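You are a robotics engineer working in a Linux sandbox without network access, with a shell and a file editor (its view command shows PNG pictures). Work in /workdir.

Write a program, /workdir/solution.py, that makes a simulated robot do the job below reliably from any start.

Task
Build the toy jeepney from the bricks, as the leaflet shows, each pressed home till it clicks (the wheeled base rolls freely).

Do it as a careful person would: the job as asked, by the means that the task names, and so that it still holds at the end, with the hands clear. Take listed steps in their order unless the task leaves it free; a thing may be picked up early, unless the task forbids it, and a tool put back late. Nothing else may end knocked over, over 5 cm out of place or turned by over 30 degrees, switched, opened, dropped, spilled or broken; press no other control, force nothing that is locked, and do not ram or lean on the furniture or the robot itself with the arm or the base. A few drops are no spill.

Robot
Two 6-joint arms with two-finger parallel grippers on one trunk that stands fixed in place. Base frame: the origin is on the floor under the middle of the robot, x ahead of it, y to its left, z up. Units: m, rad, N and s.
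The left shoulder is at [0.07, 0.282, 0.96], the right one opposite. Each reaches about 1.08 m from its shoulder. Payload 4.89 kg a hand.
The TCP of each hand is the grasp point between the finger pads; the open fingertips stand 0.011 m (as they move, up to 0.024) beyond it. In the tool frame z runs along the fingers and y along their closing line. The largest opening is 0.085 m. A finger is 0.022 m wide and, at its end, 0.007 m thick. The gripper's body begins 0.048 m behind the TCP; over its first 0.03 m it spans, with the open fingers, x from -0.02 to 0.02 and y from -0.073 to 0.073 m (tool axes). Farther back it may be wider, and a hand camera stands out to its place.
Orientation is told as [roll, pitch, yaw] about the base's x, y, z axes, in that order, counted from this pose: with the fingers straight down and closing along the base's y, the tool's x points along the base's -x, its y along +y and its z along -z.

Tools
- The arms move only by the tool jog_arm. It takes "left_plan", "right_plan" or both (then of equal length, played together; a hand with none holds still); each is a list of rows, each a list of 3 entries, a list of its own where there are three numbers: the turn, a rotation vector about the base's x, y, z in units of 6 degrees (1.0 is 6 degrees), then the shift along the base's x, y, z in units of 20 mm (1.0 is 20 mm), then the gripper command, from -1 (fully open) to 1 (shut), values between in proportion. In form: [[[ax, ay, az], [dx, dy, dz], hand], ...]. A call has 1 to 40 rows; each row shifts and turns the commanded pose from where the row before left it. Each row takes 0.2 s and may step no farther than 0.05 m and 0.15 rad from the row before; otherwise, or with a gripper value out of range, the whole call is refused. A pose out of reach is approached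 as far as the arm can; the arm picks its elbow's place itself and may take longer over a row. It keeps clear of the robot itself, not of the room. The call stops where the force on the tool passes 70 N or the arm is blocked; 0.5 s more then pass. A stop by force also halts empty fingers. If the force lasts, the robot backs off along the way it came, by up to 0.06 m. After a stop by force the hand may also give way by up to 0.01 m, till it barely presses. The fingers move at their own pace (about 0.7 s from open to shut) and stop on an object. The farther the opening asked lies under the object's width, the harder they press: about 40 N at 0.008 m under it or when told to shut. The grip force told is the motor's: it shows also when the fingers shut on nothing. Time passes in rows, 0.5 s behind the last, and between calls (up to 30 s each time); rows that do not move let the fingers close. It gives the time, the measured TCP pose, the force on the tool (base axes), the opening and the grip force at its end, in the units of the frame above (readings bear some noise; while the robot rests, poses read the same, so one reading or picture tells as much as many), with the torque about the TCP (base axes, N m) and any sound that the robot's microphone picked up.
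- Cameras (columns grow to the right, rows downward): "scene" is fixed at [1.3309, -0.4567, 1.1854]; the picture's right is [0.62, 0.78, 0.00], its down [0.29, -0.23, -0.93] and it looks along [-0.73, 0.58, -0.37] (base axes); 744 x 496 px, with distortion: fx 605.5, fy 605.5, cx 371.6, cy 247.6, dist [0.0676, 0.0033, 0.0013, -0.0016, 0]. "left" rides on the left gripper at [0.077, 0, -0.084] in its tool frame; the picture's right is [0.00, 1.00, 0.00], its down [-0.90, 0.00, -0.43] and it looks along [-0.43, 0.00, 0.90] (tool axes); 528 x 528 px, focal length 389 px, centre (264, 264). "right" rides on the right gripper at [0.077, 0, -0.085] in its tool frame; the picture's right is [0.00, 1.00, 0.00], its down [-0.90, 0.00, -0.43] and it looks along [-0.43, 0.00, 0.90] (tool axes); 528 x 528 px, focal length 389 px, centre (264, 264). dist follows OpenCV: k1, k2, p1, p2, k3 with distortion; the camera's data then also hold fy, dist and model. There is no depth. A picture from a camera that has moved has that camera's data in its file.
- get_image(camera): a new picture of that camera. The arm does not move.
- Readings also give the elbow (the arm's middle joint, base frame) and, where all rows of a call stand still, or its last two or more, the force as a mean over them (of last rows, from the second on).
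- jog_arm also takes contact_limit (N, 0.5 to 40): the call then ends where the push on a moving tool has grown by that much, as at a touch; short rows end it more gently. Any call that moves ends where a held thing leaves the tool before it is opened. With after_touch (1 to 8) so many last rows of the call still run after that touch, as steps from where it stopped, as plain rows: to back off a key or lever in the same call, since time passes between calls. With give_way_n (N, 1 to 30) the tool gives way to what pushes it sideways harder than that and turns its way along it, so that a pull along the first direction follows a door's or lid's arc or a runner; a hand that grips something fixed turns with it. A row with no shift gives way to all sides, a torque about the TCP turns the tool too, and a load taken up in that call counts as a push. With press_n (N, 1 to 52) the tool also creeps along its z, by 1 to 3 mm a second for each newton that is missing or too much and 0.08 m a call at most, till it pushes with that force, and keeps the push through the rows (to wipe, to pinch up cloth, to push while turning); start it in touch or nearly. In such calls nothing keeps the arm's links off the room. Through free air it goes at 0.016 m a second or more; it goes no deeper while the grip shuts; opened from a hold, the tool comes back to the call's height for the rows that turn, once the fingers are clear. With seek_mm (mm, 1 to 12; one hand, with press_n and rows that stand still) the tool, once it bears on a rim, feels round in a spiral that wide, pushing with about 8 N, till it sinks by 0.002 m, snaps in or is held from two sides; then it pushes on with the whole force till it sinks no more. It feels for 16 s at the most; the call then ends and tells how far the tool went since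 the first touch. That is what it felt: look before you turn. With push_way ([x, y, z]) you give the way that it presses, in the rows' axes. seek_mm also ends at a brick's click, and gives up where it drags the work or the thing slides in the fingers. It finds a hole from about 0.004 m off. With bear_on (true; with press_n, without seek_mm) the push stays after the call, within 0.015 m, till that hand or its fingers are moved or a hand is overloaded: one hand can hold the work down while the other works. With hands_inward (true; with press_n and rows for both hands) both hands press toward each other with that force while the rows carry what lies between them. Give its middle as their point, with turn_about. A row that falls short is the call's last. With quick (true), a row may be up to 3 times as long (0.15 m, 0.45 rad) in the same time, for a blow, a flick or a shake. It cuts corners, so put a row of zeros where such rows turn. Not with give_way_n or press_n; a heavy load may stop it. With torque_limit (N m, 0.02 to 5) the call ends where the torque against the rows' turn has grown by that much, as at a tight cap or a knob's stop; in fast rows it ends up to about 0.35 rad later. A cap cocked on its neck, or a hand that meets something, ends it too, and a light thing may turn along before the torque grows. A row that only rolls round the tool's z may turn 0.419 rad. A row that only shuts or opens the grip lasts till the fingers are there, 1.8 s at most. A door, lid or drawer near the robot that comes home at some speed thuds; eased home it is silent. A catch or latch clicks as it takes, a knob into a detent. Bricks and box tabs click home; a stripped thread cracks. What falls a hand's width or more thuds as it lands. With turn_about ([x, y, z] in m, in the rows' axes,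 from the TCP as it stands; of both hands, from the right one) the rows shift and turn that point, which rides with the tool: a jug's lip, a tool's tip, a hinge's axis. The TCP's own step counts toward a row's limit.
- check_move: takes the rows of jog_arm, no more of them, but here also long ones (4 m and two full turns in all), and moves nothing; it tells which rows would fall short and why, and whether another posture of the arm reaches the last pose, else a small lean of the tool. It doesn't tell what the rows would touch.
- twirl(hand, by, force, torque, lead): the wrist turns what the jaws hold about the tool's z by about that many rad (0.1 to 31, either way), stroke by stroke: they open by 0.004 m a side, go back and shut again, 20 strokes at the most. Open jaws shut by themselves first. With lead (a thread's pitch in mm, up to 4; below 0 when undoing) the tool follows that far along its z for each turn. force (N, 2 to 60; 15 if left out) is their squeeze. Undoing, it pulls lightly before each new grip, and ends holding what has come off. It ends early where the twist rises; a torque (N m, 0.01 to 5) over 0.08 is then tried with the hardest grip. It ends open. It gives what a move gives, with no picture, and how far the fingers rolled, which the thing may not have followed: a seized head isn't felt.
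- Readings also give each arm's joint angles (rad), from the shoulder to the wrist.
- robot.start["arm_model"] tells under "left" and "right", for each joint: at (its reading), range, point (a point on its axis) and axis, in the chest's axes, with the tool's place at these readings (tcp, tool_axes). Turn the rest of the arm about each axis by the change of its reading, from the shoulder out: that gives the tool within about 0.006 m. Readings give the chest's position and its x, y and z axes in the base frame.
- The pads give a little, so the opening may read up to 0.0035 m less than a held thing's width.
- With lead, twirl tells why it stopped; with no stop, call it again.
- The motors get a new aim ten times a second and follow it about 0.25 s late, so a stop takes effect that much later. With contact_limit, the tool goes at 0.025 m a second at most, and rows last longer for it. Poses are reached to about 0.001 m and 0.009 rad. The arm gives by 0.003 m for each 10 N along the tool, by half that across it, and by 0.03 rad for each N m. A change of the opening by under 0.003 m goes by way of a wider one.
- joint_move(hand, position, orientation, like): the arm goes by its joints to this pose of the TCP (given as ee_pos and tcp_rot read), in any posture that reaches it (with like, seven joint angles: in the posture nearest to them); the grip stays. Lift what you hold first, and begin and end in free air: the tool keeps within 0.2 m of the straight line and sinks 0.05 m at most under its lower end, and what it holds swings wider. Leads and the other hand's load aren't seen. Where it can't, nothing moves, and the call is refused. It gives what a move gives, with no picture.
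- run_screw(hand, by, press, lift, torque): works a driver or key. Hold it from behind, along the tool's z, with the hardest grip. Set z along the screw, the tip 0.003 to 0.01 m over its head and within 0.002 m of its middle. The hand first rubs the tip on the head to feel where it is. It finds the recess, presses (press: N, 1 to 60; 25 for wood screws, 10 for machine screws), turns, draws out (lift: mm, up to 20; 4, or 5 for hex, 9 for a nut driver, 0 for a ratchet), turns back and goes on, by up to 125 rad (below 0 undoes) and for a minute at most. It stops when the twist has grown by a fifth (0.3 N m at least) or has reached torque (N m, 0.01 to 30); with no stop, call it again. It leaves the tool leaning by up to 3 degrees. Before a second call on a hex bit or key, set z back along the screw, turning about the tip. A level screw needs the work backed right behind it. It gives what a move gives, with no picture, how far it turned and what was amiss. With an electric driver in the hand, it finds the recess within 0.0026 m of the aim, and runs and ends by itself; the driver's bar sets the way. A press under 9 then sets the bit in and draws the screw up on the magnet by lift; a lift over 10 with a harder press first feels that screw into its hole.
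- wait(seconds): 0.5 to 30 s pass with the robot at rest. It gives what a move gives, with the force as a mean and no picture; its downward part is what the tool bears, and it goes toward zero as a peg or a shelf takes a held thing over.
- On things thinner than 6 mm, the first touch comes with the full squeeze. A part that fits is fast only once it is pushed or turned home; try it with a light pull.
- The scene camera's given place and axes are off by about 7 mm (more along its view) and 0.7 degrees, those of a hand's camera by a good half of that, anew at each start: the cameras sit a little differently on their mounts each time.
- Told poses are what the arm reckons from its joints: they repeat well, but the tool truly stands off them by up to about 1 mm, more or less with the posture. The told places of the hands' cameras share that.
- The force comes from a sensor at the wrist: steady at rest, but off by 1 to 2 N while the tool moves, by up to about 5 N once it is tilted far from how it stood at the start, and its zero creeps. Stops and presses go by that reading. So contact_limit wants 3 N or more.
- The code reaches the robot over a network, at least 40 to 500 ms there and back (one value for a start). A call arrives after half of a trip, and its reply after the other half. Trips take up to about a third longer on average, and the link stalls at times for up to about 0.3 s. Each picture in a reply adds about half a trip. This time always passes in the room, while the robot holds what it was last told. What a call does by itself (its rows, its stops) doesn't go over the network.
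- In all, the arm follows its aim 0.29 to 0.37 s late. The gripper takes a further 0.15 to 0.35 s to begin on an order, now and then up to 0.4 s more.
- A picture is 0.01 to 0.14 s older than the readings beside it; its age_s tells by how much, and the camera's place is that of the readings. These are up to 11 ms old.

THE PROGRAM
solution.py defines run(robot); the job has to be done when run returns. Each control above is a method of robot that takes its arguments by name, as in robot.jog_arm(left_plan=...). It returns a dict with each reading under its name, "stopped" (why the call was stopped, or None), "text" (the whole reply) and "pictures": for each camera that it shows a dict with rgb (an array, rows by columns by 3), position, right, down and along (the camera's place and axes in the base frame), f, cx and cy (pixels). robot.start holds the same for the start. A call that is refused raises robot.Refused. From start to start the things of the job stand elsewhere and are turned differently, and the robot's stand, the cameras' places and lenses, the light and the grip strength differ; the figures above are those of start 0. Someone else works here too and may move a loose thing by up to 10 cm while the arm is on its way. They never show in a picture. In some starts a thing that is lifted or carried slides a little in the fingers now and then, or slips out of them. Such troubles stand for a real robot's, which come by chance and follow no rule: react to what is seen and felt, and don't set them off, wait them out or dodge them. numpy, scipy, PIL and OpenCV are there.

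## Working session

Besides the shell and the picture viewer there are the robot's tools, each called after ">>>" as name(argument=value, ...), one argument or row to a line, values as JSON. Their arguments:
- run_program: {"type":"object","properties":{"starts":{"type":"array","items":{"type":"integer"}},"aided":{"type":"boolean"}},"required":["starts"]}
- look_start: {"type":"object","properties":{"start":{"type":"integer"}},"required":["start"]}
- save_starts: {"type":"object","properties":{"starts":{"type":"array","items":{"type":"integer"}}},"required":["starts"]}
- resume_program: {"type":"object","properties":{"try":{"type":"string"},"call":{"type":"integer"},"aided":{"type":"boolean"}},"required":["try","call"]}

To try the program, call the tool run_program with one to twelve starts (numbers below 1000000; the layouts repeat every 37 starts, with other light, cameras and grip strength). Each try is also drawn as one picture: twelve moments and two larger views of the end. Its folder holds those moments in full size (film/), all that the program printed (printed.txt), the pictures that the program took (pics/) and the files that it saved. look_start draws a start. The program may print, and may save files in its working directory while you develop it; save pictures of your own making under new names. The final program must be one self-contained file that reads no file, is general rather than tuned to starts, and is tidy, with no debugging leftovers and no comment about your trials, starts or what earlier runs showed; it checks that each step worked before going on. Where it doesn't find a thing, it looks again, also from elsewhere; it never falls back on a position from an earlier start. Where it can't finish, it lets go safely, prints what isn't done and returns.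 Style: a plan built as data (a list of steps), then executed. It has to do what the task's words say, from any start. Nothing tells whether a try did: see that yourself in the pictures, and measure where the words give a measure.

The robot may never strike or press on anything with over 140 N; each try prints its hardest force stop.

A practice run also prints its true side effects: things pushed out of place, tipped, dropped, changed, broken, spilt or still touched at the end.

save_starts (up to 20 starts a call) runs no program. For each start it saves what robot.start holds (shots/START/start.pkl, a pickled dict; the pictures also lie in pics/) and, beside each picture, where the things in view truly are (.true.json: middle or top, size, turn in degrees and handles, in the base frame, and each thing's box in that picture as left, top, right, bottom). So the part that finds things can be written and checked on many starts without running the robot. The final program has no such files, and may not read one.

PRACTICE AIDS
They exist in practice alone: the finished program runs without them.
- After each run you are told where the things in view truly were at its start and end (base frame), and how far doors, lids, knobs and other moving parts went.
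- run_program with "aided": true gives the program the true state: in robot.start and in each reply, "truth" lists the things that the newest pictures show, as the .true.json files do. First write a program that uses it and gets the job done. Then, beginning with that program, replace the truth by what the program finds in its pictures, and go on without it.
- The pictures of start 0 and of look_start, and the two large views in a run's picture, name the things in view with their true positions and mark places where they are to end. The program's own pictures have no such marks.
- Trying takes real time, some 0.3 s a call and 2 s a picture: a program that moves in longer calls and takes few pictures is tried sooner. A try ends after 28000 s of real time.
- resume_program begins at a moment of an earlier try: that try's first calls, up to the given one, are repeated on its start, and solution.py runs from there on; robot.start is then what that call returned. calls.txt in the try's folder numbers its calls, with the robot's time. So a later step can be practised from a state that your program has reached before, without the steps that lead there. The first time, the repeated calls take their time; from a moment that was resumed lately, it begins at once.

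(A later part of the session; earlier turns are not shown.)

```bash
cd /workdir && md5sum solution.py && ls runs | tail -8 && for d in runs/035_*; do echo "== $d: $(cat $d/printed.txt | tail -2)"; ls $d | tr '\n' ' '; echo; done; head -c 1500 runs/035_start2004/calls.txt
```

```text
2a9137fc9097aab4dc06614a7391b785  solution.py
034_start130
034_start131
035_start2001
035_start2004
035_start2007
035_start2010
035_start2013
035_start2016
== runs/035_start2001: The jeepney is built.
calls.txt film film.png pics printed.txt solution.py 
== runs/035_start2004: The jeepney is built.
calls.txt film film.png pics printed.txt solution.py 
== runs/035_start2007: The jeepney is built.
calls.txt film film.png pics printed.txt solution.py 
== runs/035_start2010: The jeepney is built.
calls.txt film film.png pics printed.txt solution.py 
== runs/035_start2013: The jeepney is built.
calls.txt film film.png pics printed.txt solution.py 
== runs/035_start2016: The jeepney is built.
calls.txt film film.png pics printed.txt solution.py 
1 1.4 s jog_arm
2 2.6 s jog_arm
3 4.8 s jog_arm
4 6.9 s jog_arm
5 7.1 s get_image
6 9.9 s jog_arm
7 10.1 s get_image
8 13.8 s jog_arm
9 16.1 s jog_arm
10 16.3 s get_image
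11 19.1 s jog_arm
12 19.3 s get_image
13 24.4 s jog_arm
14 24.6 s get_image
15 28.8 s jog_arm
16 29.0 s get_image
17 31.3 s jog_arm
18 31.5 s get_image
19 35.5 s jog_arm
20 35.7 s get_image
21 37.9 s jog_arm
22 38.1 s get_image
23 42.1 s jog_arm
24 42.4 s get_image
25 44.8 s jog_arm
26 45.0 s get_image
27 48.2 s jog_arm
28 48.5 s get_image
29 54.8 s jog_arm
30 55.1 s get_image
31 59.1 s jog_arm
32 59.3 s get_image
33 63.3 s jog_arm
34 63.5 s get_image
35 66.1 s jog_arm
36 66.3 s get_image
37 73.8 s jog_arm
38 78.2 s jog_arm
39 78.4 s get_image
40 82.5 s jog_arm
41 82.7 s get_image
42 89.5 s jog_arm
43 89.8 s get_image
44 93.0 s jog_arm
45 93.2 s get_image
46 120.9 s jog_arm
47 125.1 s jog_arm
48 125.4 s get_image
49 127.8 s jog_arm
50 128.0 s get_image
51 132.4 s jog_arm
52 132.6 s get_image
53 136.6 s jog_arm
54 136.8 s get_image
55 142.7 s jog_arm
56 146.5 s jog_arm
57 146.7 s get_image
58 150.7 s jog_arm
59 150.9 s get_image
60 158.5 s jog_arm
61 162.6 s jog_arm
62 162.8 s get_image
63 164.2 s jog_arm
64 166.8 s jog_arm
65 168.4 s jog_arm
66 170.3 s jog_arm
67 170.5 s get_image
68 172.9 s jog_arm
69 173.1 s get_image
70 174.5 s jog_arm
71 177.8 s jog_arm
72 179.2 s jog_arm
73 181.1 s jog_arm
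74 184.5 s jog_arm
75 184.7 s get_image
76 188.7 s jog_arm
77 188.9 s get_image
78 193.7 s jog_arm
79 193.9 s get_i
```

View /workdir/runs/035_start2001/film.png

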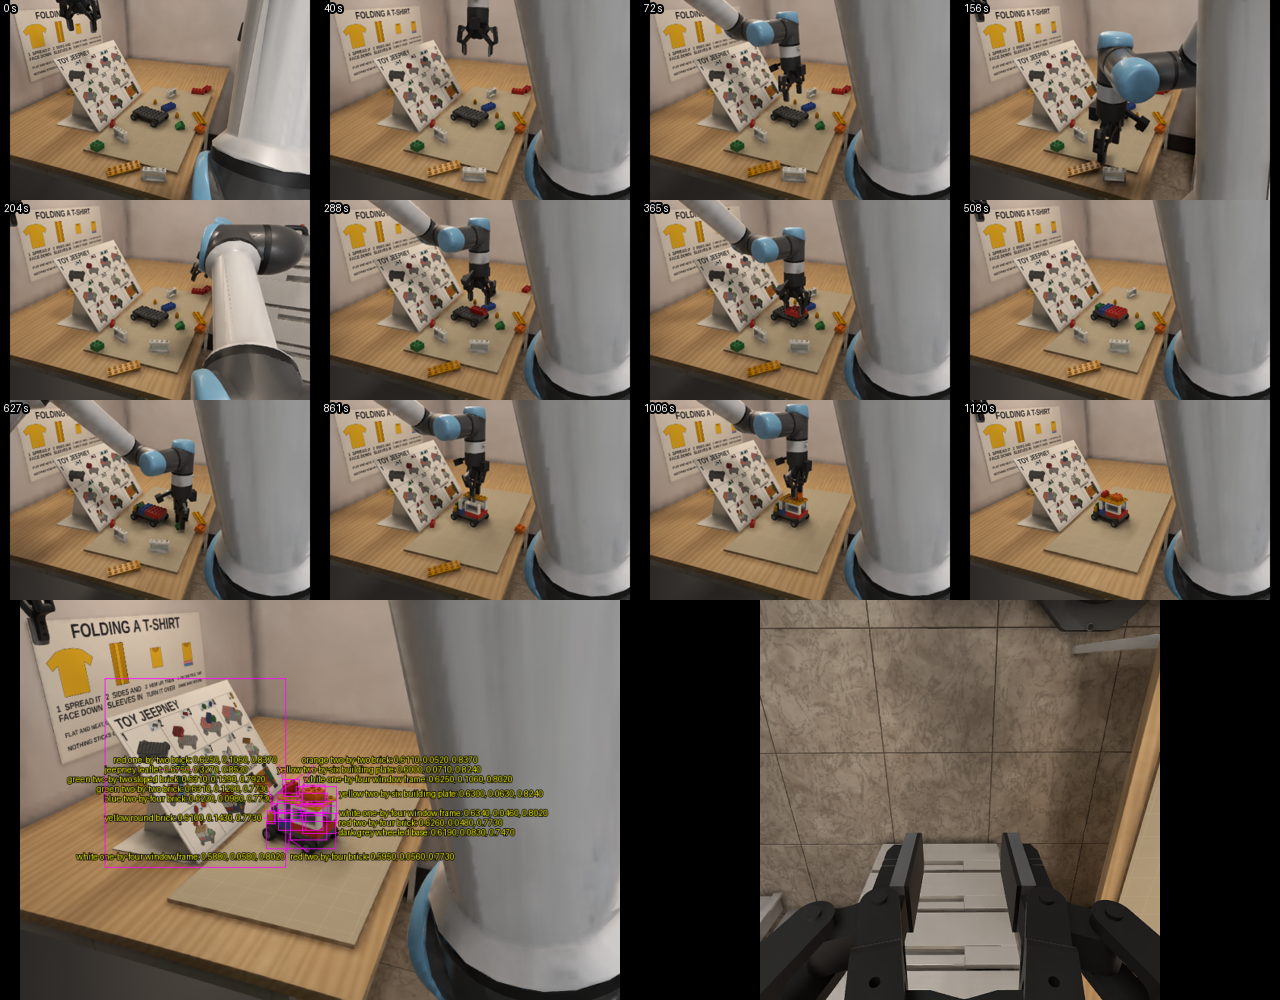

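```bash
cd /workdir && cat > lastpics.py <<'EOF'
import sys, glob, cv2, numpy as np
rows=[]
for d in sorted(glob.glob(f"runs/{sys.argv[1]}_*")):
    ps=sorted(glob.glob(d+"/pics/*.png")+glob.glob(d+"/pics/*.jpg"), key=lambda p:int(p.split('/')[-1].split('_')[0]))[-4:]
    ims=[cv2.resize(cv2.imread(p)[40:400,84:444],(300,300)) for p in ps]
    r=np.hstack(ims); cv2.putText(r,d.split('start')[1],(5,20),0,0.7,(255,255,255),2); rows.append(r)
for k in range(0,len(rows),3):
    cv2.imwrite(f"/tmp/last{k//3}.png",np.vstack(rows[k:k+3]))
EOF
python3 lastpics.py 035; ls /tmp/last*; grep -v -E 'jog_arm$|get_image$' runs/035_*/calls.txt | cut -c1-220 | head -60
```

```text
/tmp/last0.png
/tmp/last1.png
```

View /tmp/last0.png

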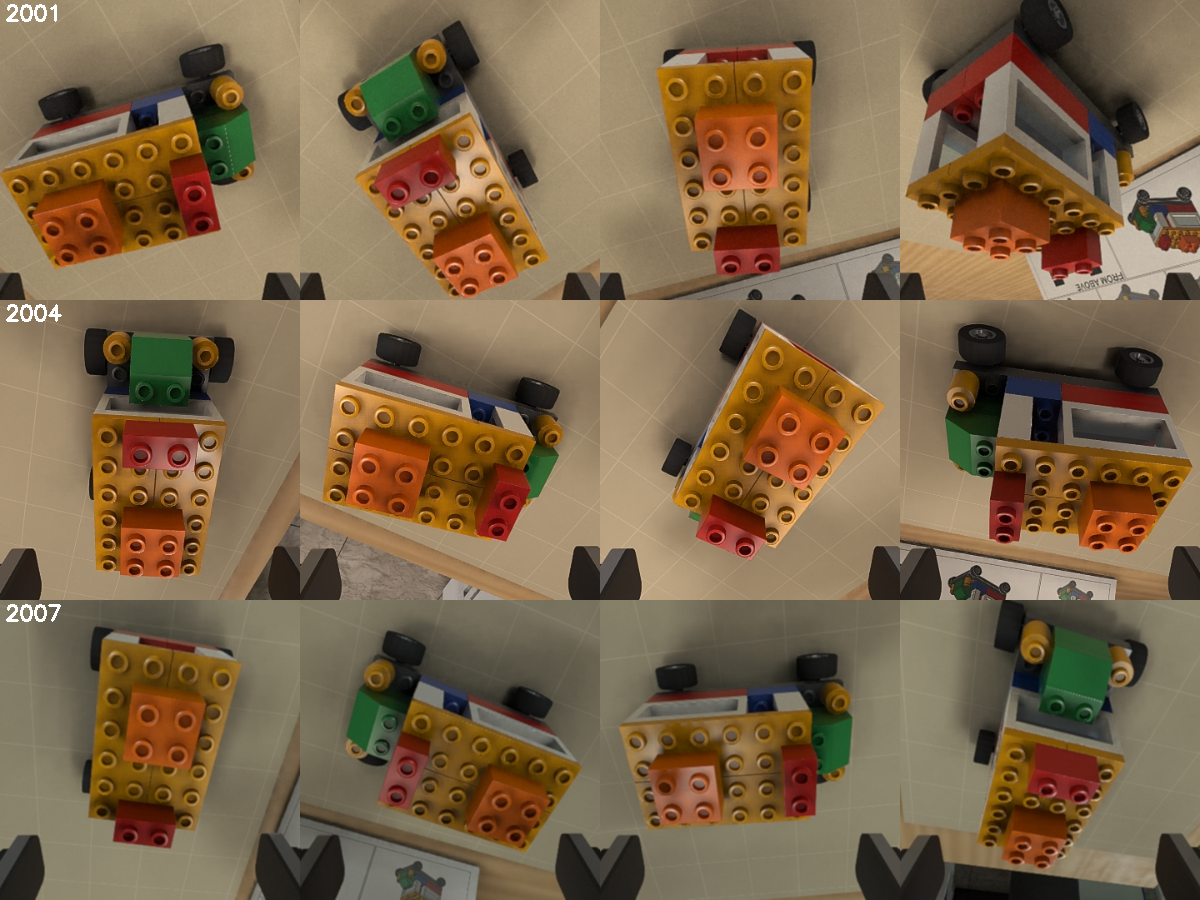

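View /tmp/last1.png

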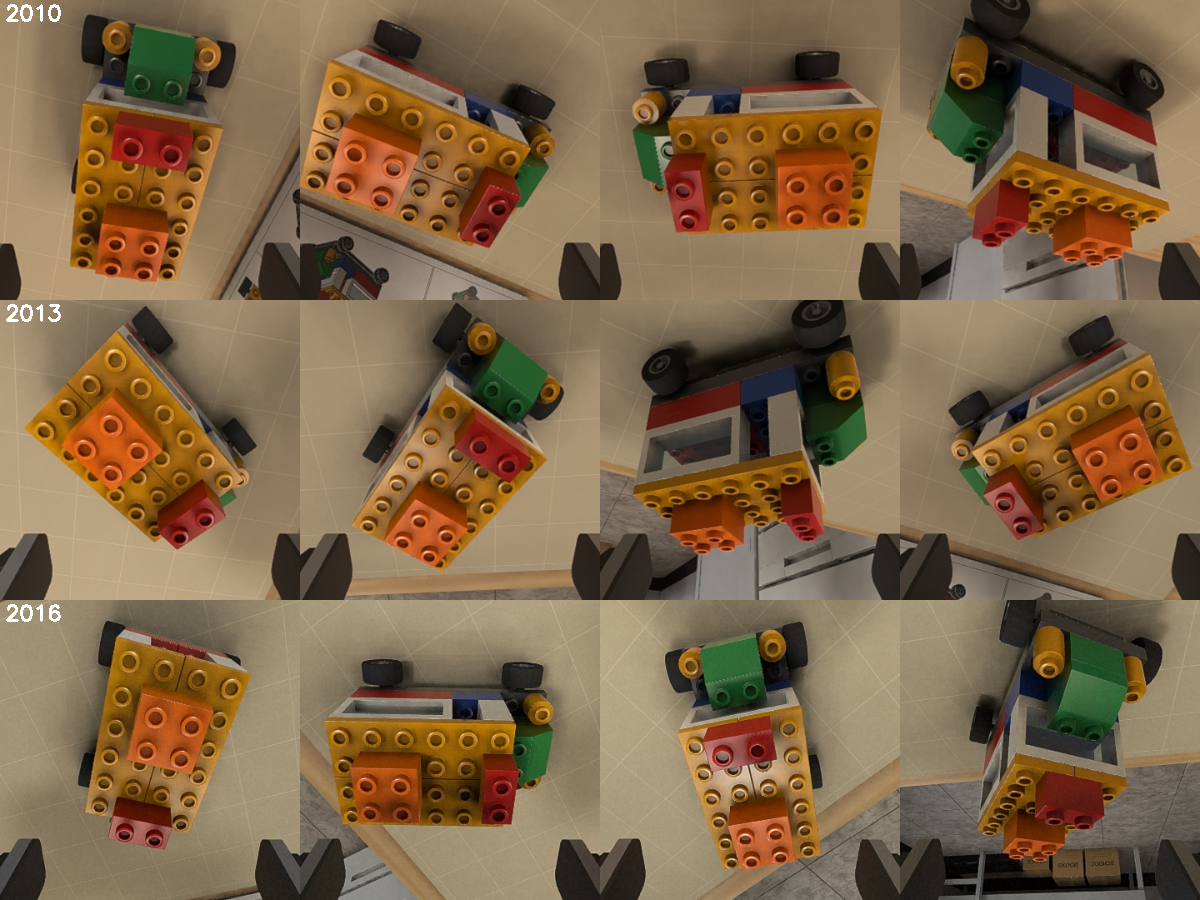

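>>> run_program(
  starts=[2019,2022,2025,2028,2031,2034],
  aided=false,
)

```text
start 2019: the program ran to its end; ended at 1246 s after 573 calls; force stops 0; side effects: none; picture: runs/036_start2019/film.png
truly, at the start (base frame, m): dark grey wheeled base middle [0.637, 0.047, 0.747], turned 135.0 degrees; red two-by-four brick middle [0.617, -0.223, 0.741], turned -103.0 degrees; red two-by-four brick middle [0.812, -0.138, 0.741], turned -131.0 degrees; blue two-by-four brick middle [0.707, -0.182, 0.741], turned 172.0 degrees; green two-by-two brick middle [0.293, 0.056, 0.732], turned 138.0 degrees; yellow round brick middle [0.784, -0.332, 0.741], turned -48.0 degrees; yellow round brick middle [0.816, -0.31, 0.741], turned -24.0 degrees; green two-by-two sloped brick middle [0.508, -0.088, 0.741], turned 9.0 degrees; white one-by-four window frame middle [0.655, -0.101, 0.75], turned -178.0 degrees; white one-by-four window frame middle [0.361, 0.134, 0.741], turned 92.0 degrees; white one-by-four window frame middle [0.57, -0.154, 0.75], turned -136.0 degrees; yellow two-by-six building plate middle [0.506, 0.208, 0.734], turned 125.0 degrees; yellow two-by-six building plate middle [0.516, 0.02, 0.734], turned 92.0 degrees; orange two-by-two brick middle [0.742, -0.067, 0.741], turned 142.0 degrees; red one-by-two brick middle [0.372, -0.058, 0.732], turned 154.0 degrees; jeepney leaflet middle [0.838, 0.109, 0.853], turned -45.0 degrees
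truly, at the end (base frame, m): dark grey wheeled base middle [0.651, 0.037, 0.747], turned 134.0 degrees; red two-by-four brick middle [0.662, 0.003, 0.773], turned -46.0 degrees; red two-by-four brick middle [0.685, 0.025, 0.773], turned -46.0 degrees; blue two-by-four brick middle [0.64, 0.048, 0.773], turned 44.0 degrees; green two-by-two brick middle [0.618, 0.071, 0.773], turned 134.0 degrees; yellow round brick middle [0.595, 0.06, 0.773], turned 9.0 degrees; yellow round brick middle [0.629, 0.094, 0.773], turned 32.0 degrees; green two-by-two sloped brick middle [0.618, 0.071, 0.792], turned 134.0 degrees; white one-by-four window frame middle [0.691, 0.031, 0.802], turned 134.0 degrees; white one-by-four window frame middle [0.634, 0.054, 0.802], turned -136.0 degrees; white one-by-four window frame middle [0.656, -0.003, 0.802], turned -46.0 degrees; yellow two-by-six building plate middle [0.651, 0.014, 0.824], turned 134.0 degrees; yellow two-by-six building plate middle [0.674, 0.037, 0.824], turned 134.0 degrees; orange two-by-two brick middle [0.673, 0.014, 0.837], turned -46.0 degrees; red one-by-two brick middle [0.635, 0.054, 0.837], turned -136.0 degrees
truly, parts that move: toy wheel turns from 0 (shut) to 360 (open) degrees: 0 at the start, -80.1 to 0.5 on the way, -58.6 at the end
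The jeepney is built.

start 2022: the program ran to its end; ended at 1181 s after 543 calls; force stops 0; side effects: none; picture: runs/036_start2022/film.png
truly, at the start (base frame, m): dark grey wheeled base middle [0.708, 0.118, 0.747], turned 135.0 degrees; red two-by-four brick middle [0.839, -0.361, 0.737], turned -34.0 degrees; red two-by-four brick middle [0.899, -0.286, 0.738], turned -16.0 degrees; blue two-by-four brick middle [0.725, -0.219, 0.741], turned 57.0 degrees; green two-by-two brick middle [0.588, 0.175, 0.741], turned -101.0 degrees; yellow round brick middle [0.778, -0.143, 0.741], turned -50.0 degrees; yellow round brick middle [0.888, -0.06, 0.741], turned 160.0 degrees; green two-by-two sloped brick middle [0.402, 0.139, 0.737], turned 87.0 degrees; white one-by-four window frame middle [0.707, -0.122, 0.75], turned 92.0 degrees; white one-by-four window frame middle [0.81, 0.073, 0.75], turned -95.0 degrees; white one-by-four window frame middle [0.634, 0.034, 0.75], turned -111.0 degrees; yellow two-by-six building plate middle [0.747, -0.048, 0.734], turned 131.0 degrees; yellow two-by-six building plate middle [0.574, 0.106, 0.734], turned -43.0 degrees; orange two-by-two brick middle [0.793, -0.024, 0.741], turned -54.0 degrees; red one-by-two brick middle [0.531, 0.306, 0.732], turned 92.0 degrees; toy wheel middle [0.702, 0.181, 0.743], turned to 0.0 degrees (shut 0.0, open 360.0)
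truly, at the end (base frame, m): dark grey wheeled base middle [0.717, 0.113, 0.747], turned 134.0 degrees; red two-by-four brick middle [0.727, 0.079, 0.773], turned -46.0 degrees; red two-by-four brick middle [0.75, 0.101, 0.773], turned -46.0 degrees; blue two-by-four brick middle [0.706, 0.124, 0.773], turned 44.0 degrees; green two-by-two brick middle [0.683, 0.147, 0.773], turned -136.0 degrees; yellow round brick middle [0.661, 0.137, 0.773], turned -26.0 degrees; yellow round brick middle [0.695, 0.17, 0.773], turned -66.0 degrees; green two-by-two sloped brick middle [0.684, 0.147, 0.792], turned 134.0 degrees; white one-by-four window frame middle [0.7, 0.13, 0.801], turned -136.0 degrees; white one-by-four window frame middle [0.756, 0.106, 0.802], turned 134.0 degrees; white one-by-four window frame middle [0.722, 0.073, 0.802], turned -46.0 degrees; yellow two-by-six building plate middle [0.739, 0.112, 0.824], turned 134.0 degrees; yellow two-by-six building plate middle [0.716, 0.09, 0.824], turned -46.0 degrees; orange two-by-two brick middle [0.739, 0.09, 0.837], turned -46.0 degrees; red one-by-two brick middle [0.7, 0.13, 0.837], turned -136.0 degrees
truly, parts that move: toy wheel turns from 0 (shut) to 360 (open) degrees: 0 at the start, -42.4 to 6.2 on the way, -42.4 at the end
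The jeepney is built.

start 2025: the program ran to its end; ended at 1113 s after 691 calls; force stops 0; side effects: none; picture: runs/036_start2025/film.png
truly, at the start (base frame, m): dark grey wheeled base middle [0.779, 0.188, 0.747], turned 135.0 degrees; red two-by-four brick middle [0.898, -0.092, 0.741], turned 11.0 degrees; red two-by-four brick middle [0.945, -0.21, 0.741], turned 121.0 degrees; blue two-by-four brick middle [0.856, 0.003, 0.741], turned 16.0 degrees; green two-by-two brick middle [0.765, 0.079, 0.741], turned -169.0 degrees; yellow round brick middle [0.932, -0.266, 0.728], turned -134.0 degrees; yellow round brick middle [0.919, -0.32, 0.732], turned -155.0 degrees; green two-by-two sloped brick middle [0.838, 0.07, 0.741], turned -134.0 degrees; white one-by-four window frame middle [0.918, 0.087, 0.75], turned 23.0 degrees; white one-by-four window frame middle [0.533, 0.296, 0.732], turned -174.0 degrees; white one-by-four window frame middle [0.593, 0.191, 0.75], turned -173.0 degrees; yellow two-by-six building plate middle [0.682, 0.349, 0.734], turned -38.0 degrees; yellow two-by-six building plate middle [0.732, -0.042, 0.734], turned -30.0 degrees; orange two-by-two brick middle [0.596, 0.302, 0.741], turned 82.0 degrees; red one-by-two brick middle [0.643, 0.051, 0.741], turned 113.0 degrees; toy wheel middle [0.716, 0.195, 0.743], turned to 0.0 degrees (shut 0.0, open 360.0)
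truly, at the end (base frame, m): dark grey wheeled base middle [0.795, 0.173, 0.747], turned 134.0 degrees; red two-by-four brick middle [0.829, 0.162, 0.773], turned 135.0 degrees; red two-by-four brick middle [0.806, 0.139, 0.773], turned 135.0 degrees; blue two-by-four brick middle [0.784, 0.185, 0.773], turned 44.0 degrees; yellow round brick middle [0.739, 0.196, 0.773], turned -68.0 degrees; green two-by-two sloped brick middle [0.761, 0.207, 0.792], turned 135.0 degrees; white one-by-four window frame middle [0.835, 0.167, 0.801], turned 134.0 degrees; white one-by-four window frame middle [0.778, 0.19, 0.801], turned -135.0 degrees; white one-by-four window frame middle [0.8, 0.134, 0.802], turned -45.0 degrees; yellow two-by-six building plate middle [0.818, 0.173, 0.824], turned -46.0 degrees; yellow two-by-six building plate middle [0.795, 0.151, 0.824], turned -45.0 degrees; orange two-by-two brick middle [0.817, 0.15, 0.837], turned -135.0 degrees; red one-by-two brick middle [0.778, 0.19, 0.837], turned 45.0 degrees
truly, parts that move: toy wheel turns from 0 (shut) to 360 (open) degrees: 0 at the start, -93.9 to 0 on the way, -78.1 at the end
The jeepney is built.

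start 2028: the program ran to its end; ended at 1176 s after 599 calls; force stops 0; side effects: none; picture: runs/036_start2028/film.png
truly, at the start (base frame, m): dark grey wheeled base middle [0.86, 0.035, 0.747], turned 131.0 degrees; red two-by-four brick middle [0.692, -0.028, 0.741], turned -146.0 degrees; red two-by-four brick middle [0.887, -0.098, 0.741], turned -168.0 degrees; blue two-by-four brick middle [0.808, 0.148, 0.741], turned 119.0 degrees; green two-by-two brick middle [0.725, 0.248, 0.741], turned -33.0 degrees; yellow round brick middle [0.986, -0.329, 0.732], turned -138.0 degrees; yellow round brick middle [0.853, -0.185, 0.741], turned -78.0 degrees; green two-by-two sloped brick middle [0.661, -0.09, 0.741], turned -48.0 degrees; white one-by-four window frame middle [0.747, -0.191, 0.75], turned -177.0 degrees; white one-by-four window frame middle [0.671, 0.084, 0.75], turned -175.0 degrees; white one-by-four window frame middle [0.551, 0.138, 0.75], turned 163.0 degrees; yellow two-by-six building plate middle [0.552, 0.256, 0.725], turned -176.0 degrees; yellow two-by-six building plate middle [0.503, 0.064, 0.734], turned -71.0 degrees; orange two-by-two brick middle [0.736, 0.18, 0.741], turned -142.0 degrees; red one-by-two brick middle [0.747, 0.033, 0.741], turned -129.0 degrees; toy wheel middle [0.858, 0.099, 0.743], turned to -0.0 degrees (shut 0.0, open 360.0)
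truly, at the end (base frame, m): dark grey wheeled base middle [0.82, -0.01, 0.747], turned -93.0 degrees; red two-by-four brick middle [0.803, -0.042, 0.773], turned -93.0 degrees; red two-by-four brick middle [0.835, -0.043, 0.773], turned -93.0 degrees; blue two-by-four brick middle [0.821, 0.006, 0.773], turned -3.0 degrees; green two-by-two brick middle [0.823, 0.037, 0.773], turned -93.0 degrees; yellow round brick middle [0.8, 0.047, 0.773], turned -155.0 degrees; yellow round brick middle [0.848, 0.044, 0.773], turned -51.0 degrees; green two-by-two sloped brick middle [0.823, 0.037, 0.792], turned 87.0 degrees; white one-by-four window frame middle [0.843, -0.044, 0.801], turned -93.0 degrees; white one-by-four window frame middle [0.795, -0.041, 0.801], turned 87.0 degrees; white one-by-four window frame middle [0.822, 0.014, 0.801], turned 177.0 degrees; yellow two-by-six building plate middle [0.804, -0.026, 0.824], turned -93.0 degrees; yellow two-by-six building plate middle [0.836, -0.027, 0.824], turned -93.0 degrees; orange two-by-two brick middle [0.819, -0.042, 0.837], turned -93.0 degrees; red one-by-two brick middle [0.822, 0.014, 0.837], turned 177.0 degrees
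truly, parts that move: toy wheel turns from 0 (shut) to 360 (open) degrees: -0 at the start, -5 to 16.8 on the way, 14.7 at the end
The jeepney is built.

start 2031: the program ran to its end; ended at 985 s after 511 calls; force stops 0; side effects: none; picture: runs/036_start2031/film.png
truly, at the start (base frame, m): dark grey wheeled base middle [0.701, 0.106, 0.747], turned 135.0 degrees; red two-by-four brick middle [0.913, -0.253, 0.741], turned -43.0 degrees; red two-by-four brick middle [0.868, -0.065, 0.741], turned -23.0 degrees; blue two-by-four brick middle [0.758, -0.071, 0.741], turned 102.0 degrees; green two-by-two brick middle [0.548, -0.076, 0.741], turned -159.0 degrees; yellow round brick middle [0.891, -0.16, 0.741], turned -40.0 degrees; yellow round brick middle [0.656, -0.15, 0.741], turned 73.0 degrees; green two-by-two sloped brick middle [0.655, 0.207, 0.741], turned 141.0 degrees; white one-by-four window frame middle [0.82, -0.144, 0.75], turned 157.0 degrees; white one-by-four window frame middle [0.572, 0.043, 0.75], turned 106.0 degrees; white one-by-four window frame middle [0.585, -0.046, 0.75], turned 124.0 degrees; yellow two-by-six building plate middle [0.516, 0.25, 0.732], turned -8.0 degrees; yellow two-by-six building plate middle [0.663, -0.007, 0.734], turned -74.0 degrees; orange two-by-two brick middle [0.353, 0.139, 0.732], turned 69.0 degrees; red one-by-two brick middle [0.432, 0.188, 0.732], turned 58.0 degrees; toy wheel middle [0.694, 0.169, 0.743], turned to -0.0 degrees (shut 0.0, open 360.0)
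truly, at the end (base frame, m): dark grey wheeled base middle [0.714, 0.095, 0.747], turned 135.0 degrees; red two-by-four brick middle [0.725, 0.061, 0.773], turned -45.0 degrees; red two-by-four brick middle [0.748, 0.084, 0.773], turned -45.0 degrees; blue two-by-four brick middle [0.703, 0.106, 0.773], turned 45.0 degrees; green two-by-two brick middle [0.68, 0.129, 0.773], turned 135.0 degrees; yellow round brick middle [0.657, 0.118, 0.773], turned 5.0 degrees; yellow round brick middle [0.691, 0.152, 0.773], turned -32.0 degrees; green two-by-two sloped brick middle [0.68, 0.129, 0.792], turned 135.0 degrees; white one-by-four window frame middle [0.697, 0.112, 0.801], turned -135.0 degrees; white one-by-four window frame middle [0.754, 0.09, 0.802], turned 135.0 degrees; white one-by-four window frame middle [0.72, 0.056, 0.802], turned 135.0 degrees; yellow two-by-six building plate middle [0.714, 0.073, 0.824], turned -45.0 degrees; yellow two-by-six building plate middle [0.737, 0.095, 0.824], turned -45.0 degrees; orange two-by-two brick middle [0.737, 0.073, 0.837], turned 135.0 degrees; red one-by-two brick middle [0.697, 0.112, 0.837], turned -135.0 degrees
truly, parts that move: toy wheel turns from 0 (shut) to 360 (open) degrees: -0 at the start, -68.4 to -0 on the way, -68.4 at the end
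The jeepney is built.

start 2034: the program ran to its end; ended at 1158 s after 677 calls; force stops 0; side effects: none; picture: runs/036_start2034/film.png
truly, at the start (base frame, m): dark grey wheeled base middle [0.512, 0.125, 0.747], turned -19.0 degrees; red two-by-four brick middle [0.836, 0.01, 0.741], turned 67.0 degrees; red two-by-four brick middle [0.962, 0.091, 0.741], turned 97.0 degrees; blue two-by-four brick middle [0.956, -0.026, 0.741], turned -81.0 degrees; green two-by-two brick middle [0.63, 0.085, 0.741], turned 91.0 degrees; yellow round brick middle [0.861, 0.171, 0.741], turned 70.0 degrees; yellow round brick middle [0.864, -0.049, 0.741], turned -109.0 degrees; green two-by-two sloped brick middle [0.393, 0.208, 0.737], turned 101.0 degrees; white one-by-four window frame middle [1.044, -0.022, 0.747], turned 40.0 degrees; white one-by-four window frame middle [0.434, -0.003, 0.75], turned -171.0 degrees; white one-by-four window frame middle [0.633, -0.077, 0.741], turned 6.0 degrees; yellow two-by-six building plate middle [0.761, 0.199, 0.734], turned 94.0 degrees; yellow two-by-six building plate middle [0.353, -0.041, 0.725], turned 67.0 degrees; orange two-by-two brick middle [0.792, 0.085, 0.741], turned 57.0 degrees; red one-by-two brick middle [0.714, 0.201, 0.741], turned 95.0 degrees; jeepney leaflet middle [0.729, 0.387, 0.853], turned 3.0 degrees
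truly, at the end (base frame, m): dark grey wheeled base middle [0.532, 0.119, 0.747], turned -22.0 degrees; red two-by-four brick middle [0.567, 0.122, 0.773], turned -22.0 degrees; red two-by-four brick middle [0.555, 0.093, 0.773], turned 158.0 degrees; blue two-by-four brick middle [0.517, 0.125, 0.773], turned -112.0 degrees; green two-by-two brick middle [0.487, 0.137, 0.773], turned 68.0 degrees; yellow round brick middle [0.488, 0.162, 0.773], turned -29.0 degrees; yellow round brick middle [0.471, 0.118, 0.773], turned -71.0 degrees; green two-by-two sloped brick middle [0.487, 0.137, 0.792], turned 158.0 degrees; white one-by-four window frame middle [0.509, 0.128, 0.801], turned -112.0 degrees; white one-by-four window frame middle [0.552, 0.085, 0.802], turned -22.0 degrees; white one-by-four window frame middle [0.57, 0.13, 0.802], turned -22.0 degrees; yellow two-by-six building plate middle [0.552, 0.128, 0.824], turned 158.0 degrees; yellow two-by-six building plate middle [0.541, 0.099, 0.824], turned 158.0 degrees; orange two-by-two brick middle [0.561, 0.107, 0.837], turned 68.0 degrees; red one-by-two brick middle [0.509, 0.128, 0.837], turned 69.0 degrees
truly, parts that move: toy wheel turns from 0 (shut) to 360 (open) degrees: -0 at the start, -0 to 89.5 on the way, 67.4 at the end
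The jeepney is built.
```

```bash
cd /workdir && python3 lastpics.py 036; for d in runs/03[56]_*; do echo "$d pics $(ls $d/pics/*.json | wc -l) same_program $(cmp -s $d/solution.py solution.py && echo yes)"; done; ls runs/036_start2034/pics | head -8; cat $(ls runs/036_start2034/pics/*.json | sed -n 30p)
```

```text
runs/035_start2001 pics 160 same_program yes
runs/035_start2004 pics 220 same_program yes
runs/035_start2007 pics 210 same_program yes
runs/035_start2010 pics 169 same_program yes
runs/035_start2013 pics 143 same_program yes
runs/035_start2016 pics 232 same_program yes
runs/036_start2019 pics 160 same_program yes
runs/036_start2022 pics 162 same_program yes
runs/036_start2025 pics 200 same_program yes
runs/036_start2028 pics 183 same_program yes
runs/036_start2031 pics 152 same_program yes
runs/036_start2034 pics 203 same_program yes
000_left.json
000_left.png
000_right.json
000_right.png
000_scene.json
000_scene.png
006_right.json
006_right.png
{"position": [0.7182, -0.0028, 1.0254], "right": [-0.1155, 0.9933, 0.0016], "down": [0.8652, 0.0998, 0.4913], "along": [0.4879, 0.0582, -0.871], "f": 389.1, "cx": 264.0, "cy": 264.0, "age_s": 0.042}
```

View /tmp/last0.png

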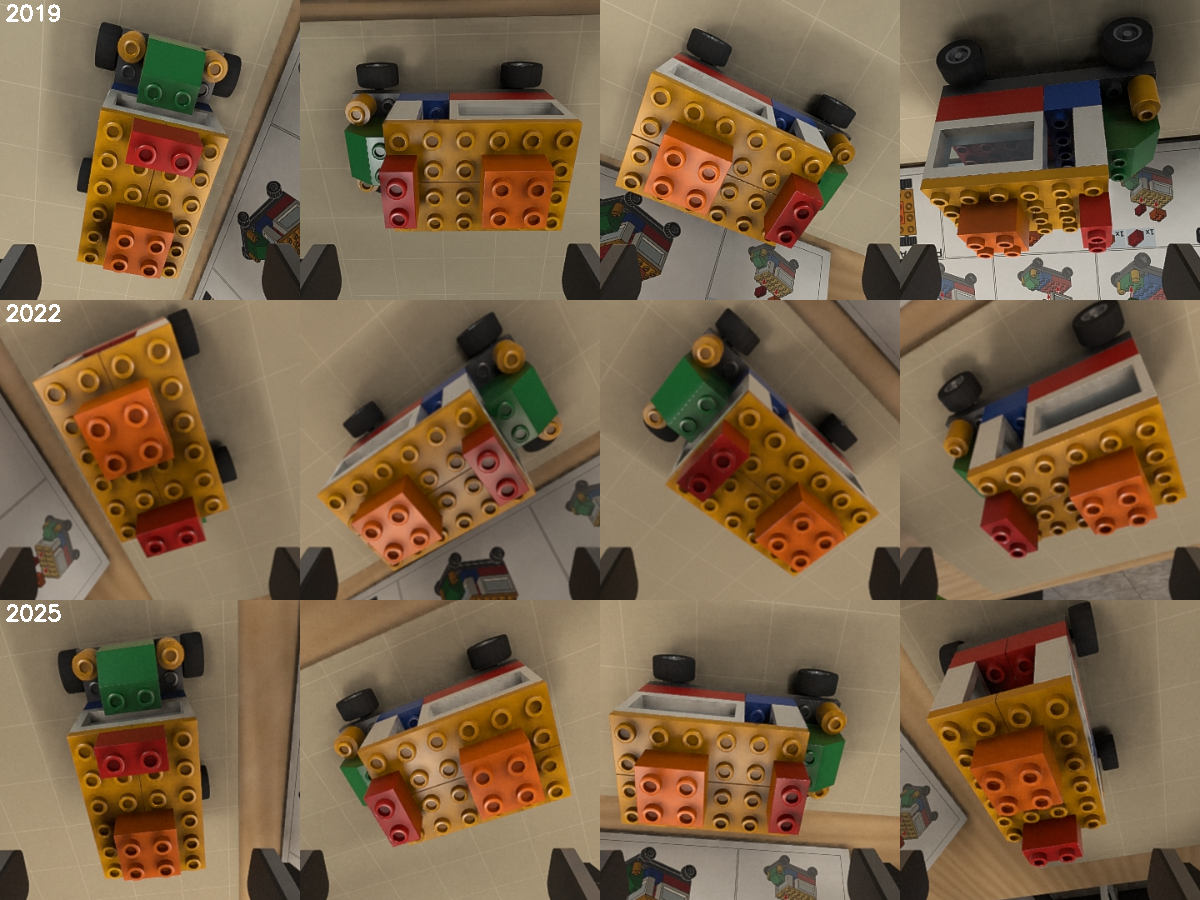

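View /tmp/last1.png

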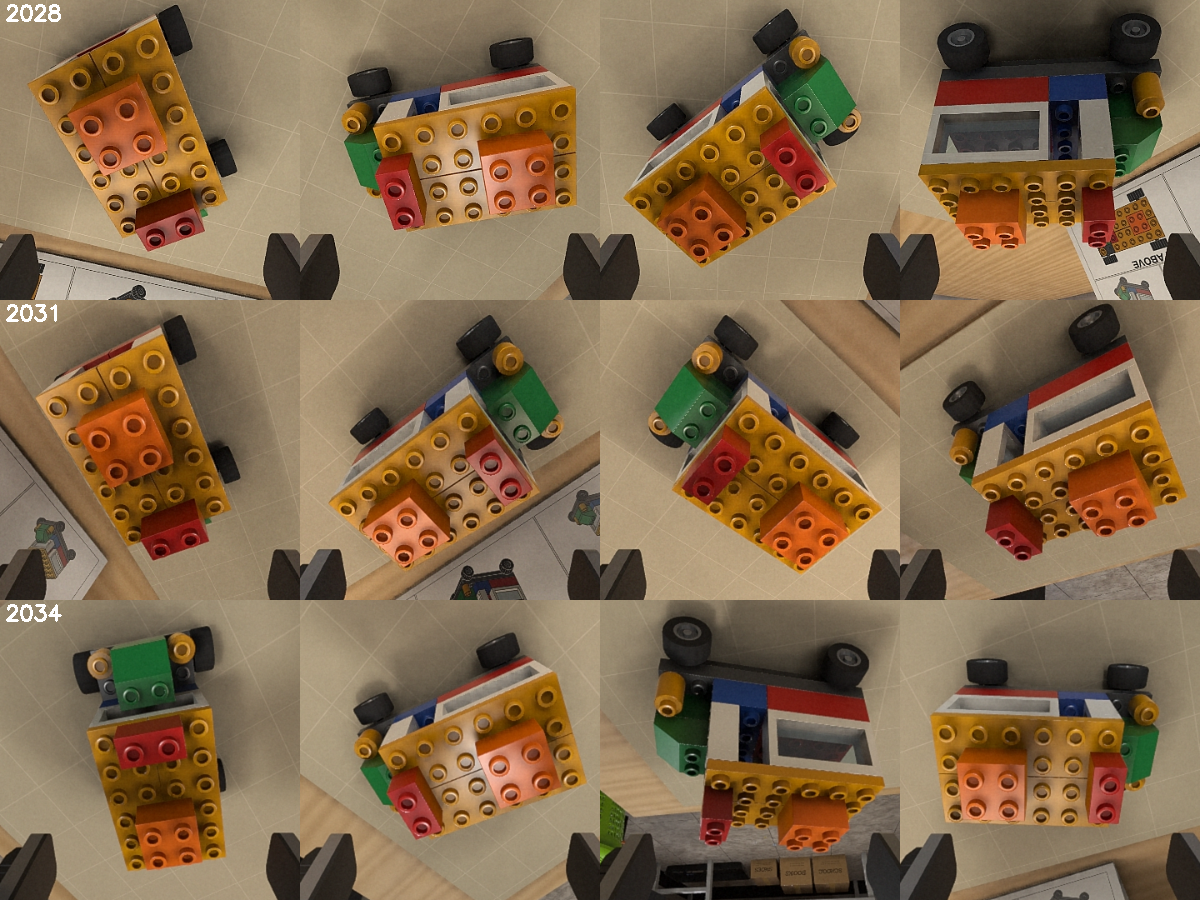

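```bash
cd /workdir && cat > events.py <<'EOF'
import sys, glob, json, numpy as np
def load(d):
    out=[]
    for p in sorted(glob.glob(d+"/pics/*.json"), key=lambda p:int(p.split('/')[-1].split('_')[0])):
        n=int(p.split('/')[-1].split('_')[0])
        if n==0: continue
        j=json.load(open(p)); s=np.array(j['along'])-0.11*np.array(j['down']); s/=np.linalg.norm(s)
        out.append((n,p[:-5]+'.png',np.array(j['position']),s))
    return out
def groups(P):
    """runs of pictures whose sight lines meet in one point"""
    k=0
    while k<len(P)-1:
        best=None
        for dist in np.arange(0.16,0.52,0.002):
            a=P[k][2]+dist*P[k][3]; b=P[k+1][2]+dist*P[k+1][3]
            e=np.linalg.norm(a-b)
            if best is None or e<best[0]: best=(e,dist,a)
        if best[0]<0.009 and np.linalg.norm(P[k][3]-P[k+1][3])>0.1 and 0.70<best[2][2]<0.83:
            m=k+2
            while m<len(P) and np.linalg.norm(P[m][2]+best[1]*P[m][3]-best[2])<0.009: m+=1
            yield k,m,best[1],best[2]; k=m
        else: k+=1
if __name__=="__main__":
  for d in sorted(glob.glob("runs/03[56]_*")):
    P=load(d); T={int(l.split()[0]):float(l.split()[1]) for l in open(d+"/calls.txt")}
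    G=list(groups(P)); print("==",d)
    for i,(k,m,dist,t) in enumerate(G):
        if P[k][0]>50 and dist>0.225: print("   search from %.2f m: pics %d-%d t=%.0f at"%(dist,P[k][0],P[m-1][0],T.get(P[k][0],0)),t.round(3))
EOF
python3 events.py
```

```text
== runs/035_start2001
== runs/035_start2004
   search from 0.30 m: pics 359-364 t=650 at [0.737 0.172 0.751]
   search from 0.30 m: pics 422-426 t=792 at [0.394 0.199 0.751]
== runs/035_start2007
   search from 0.30 m: pics 580-584 t=1099 at [0.435 0.039 0.753]
   search from 0.30 m: pics 612-616 t=1156 at [0.491 0.022 0.754]
   search from 0.27 m: pics 771-774 t=0 at [0.624 0.141 0.723]
== runs/035_start2010
   search from 0.30 m: pics 369-373 t=714 at [0.569 0.17  0.75 ]
== runs/035_start2013
== runs/035_start2016
   search from 0.30 m: pics 560-564 t=1056 at [0.589 0.106 0.747]
   search from 0.30 m: pics 606-610 t=1153 at [0.562 0.122 0.745]
   search from 0.30 m: pics 772-776 t=1446 at [0.575 0.076 0.749]
== runs/036_start2019
== runs/036_start2022
   search from 0.30 m: pics 430-434 t=884 at [0.692 0.112 0.747]
== runs/036_start2025
== runs/036_start2028
   search from 0.31 m: pics 446-451 t=893 at [0.656 0.089 0.743]
== runs/036_start2031
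== runs/036_start2034
   search from 0.30 m: pics 72-77 t=169 at [0.835 0.011 0.75 ]
   search from 0.30 m: pics 575-579 t=1009 at [0.533 0.099 0.748]
```

```bash
cd /workdir && cat > evpics.py <<'EOF'
import cv2, numpy as np, glob
from events import load, groups
E=[("035_start2004",359),("035_start2004",422),("035_start2007",580),("035_start2007",612),("035_start2010",369),("035_start2016",560),("035_start2016",606),("035_start2016",772),("036_start2022",430),("036_start2028",446),("036_start2034",72),("036_start2034",575)]
rows=[]
for d,n in E:
    P=load("runs/"+d); k=[p[0] for p in P].index(n)
    ims=[]
    for p in P[k-7:k-2]+[P[k],P[k+3]]:
        im=cv2.resize(cv2.imread(p[1]),(230,230),interpolation=cv2.INTER_AREA); cv2.putText(im,f"{d[-4:]}:{p[0]}",(3,16),0,0.55,(255,255,255),2); ims.append(im)
    rows.append(np.hstack(ims))
for k in range(0,len(rows),4): cv2.imwrite(f"/tmp/ev{k//4}.png",np.vstack(rows[k:k+4]))
EOF
python3 evpics.py
```

```text
(no output)
```

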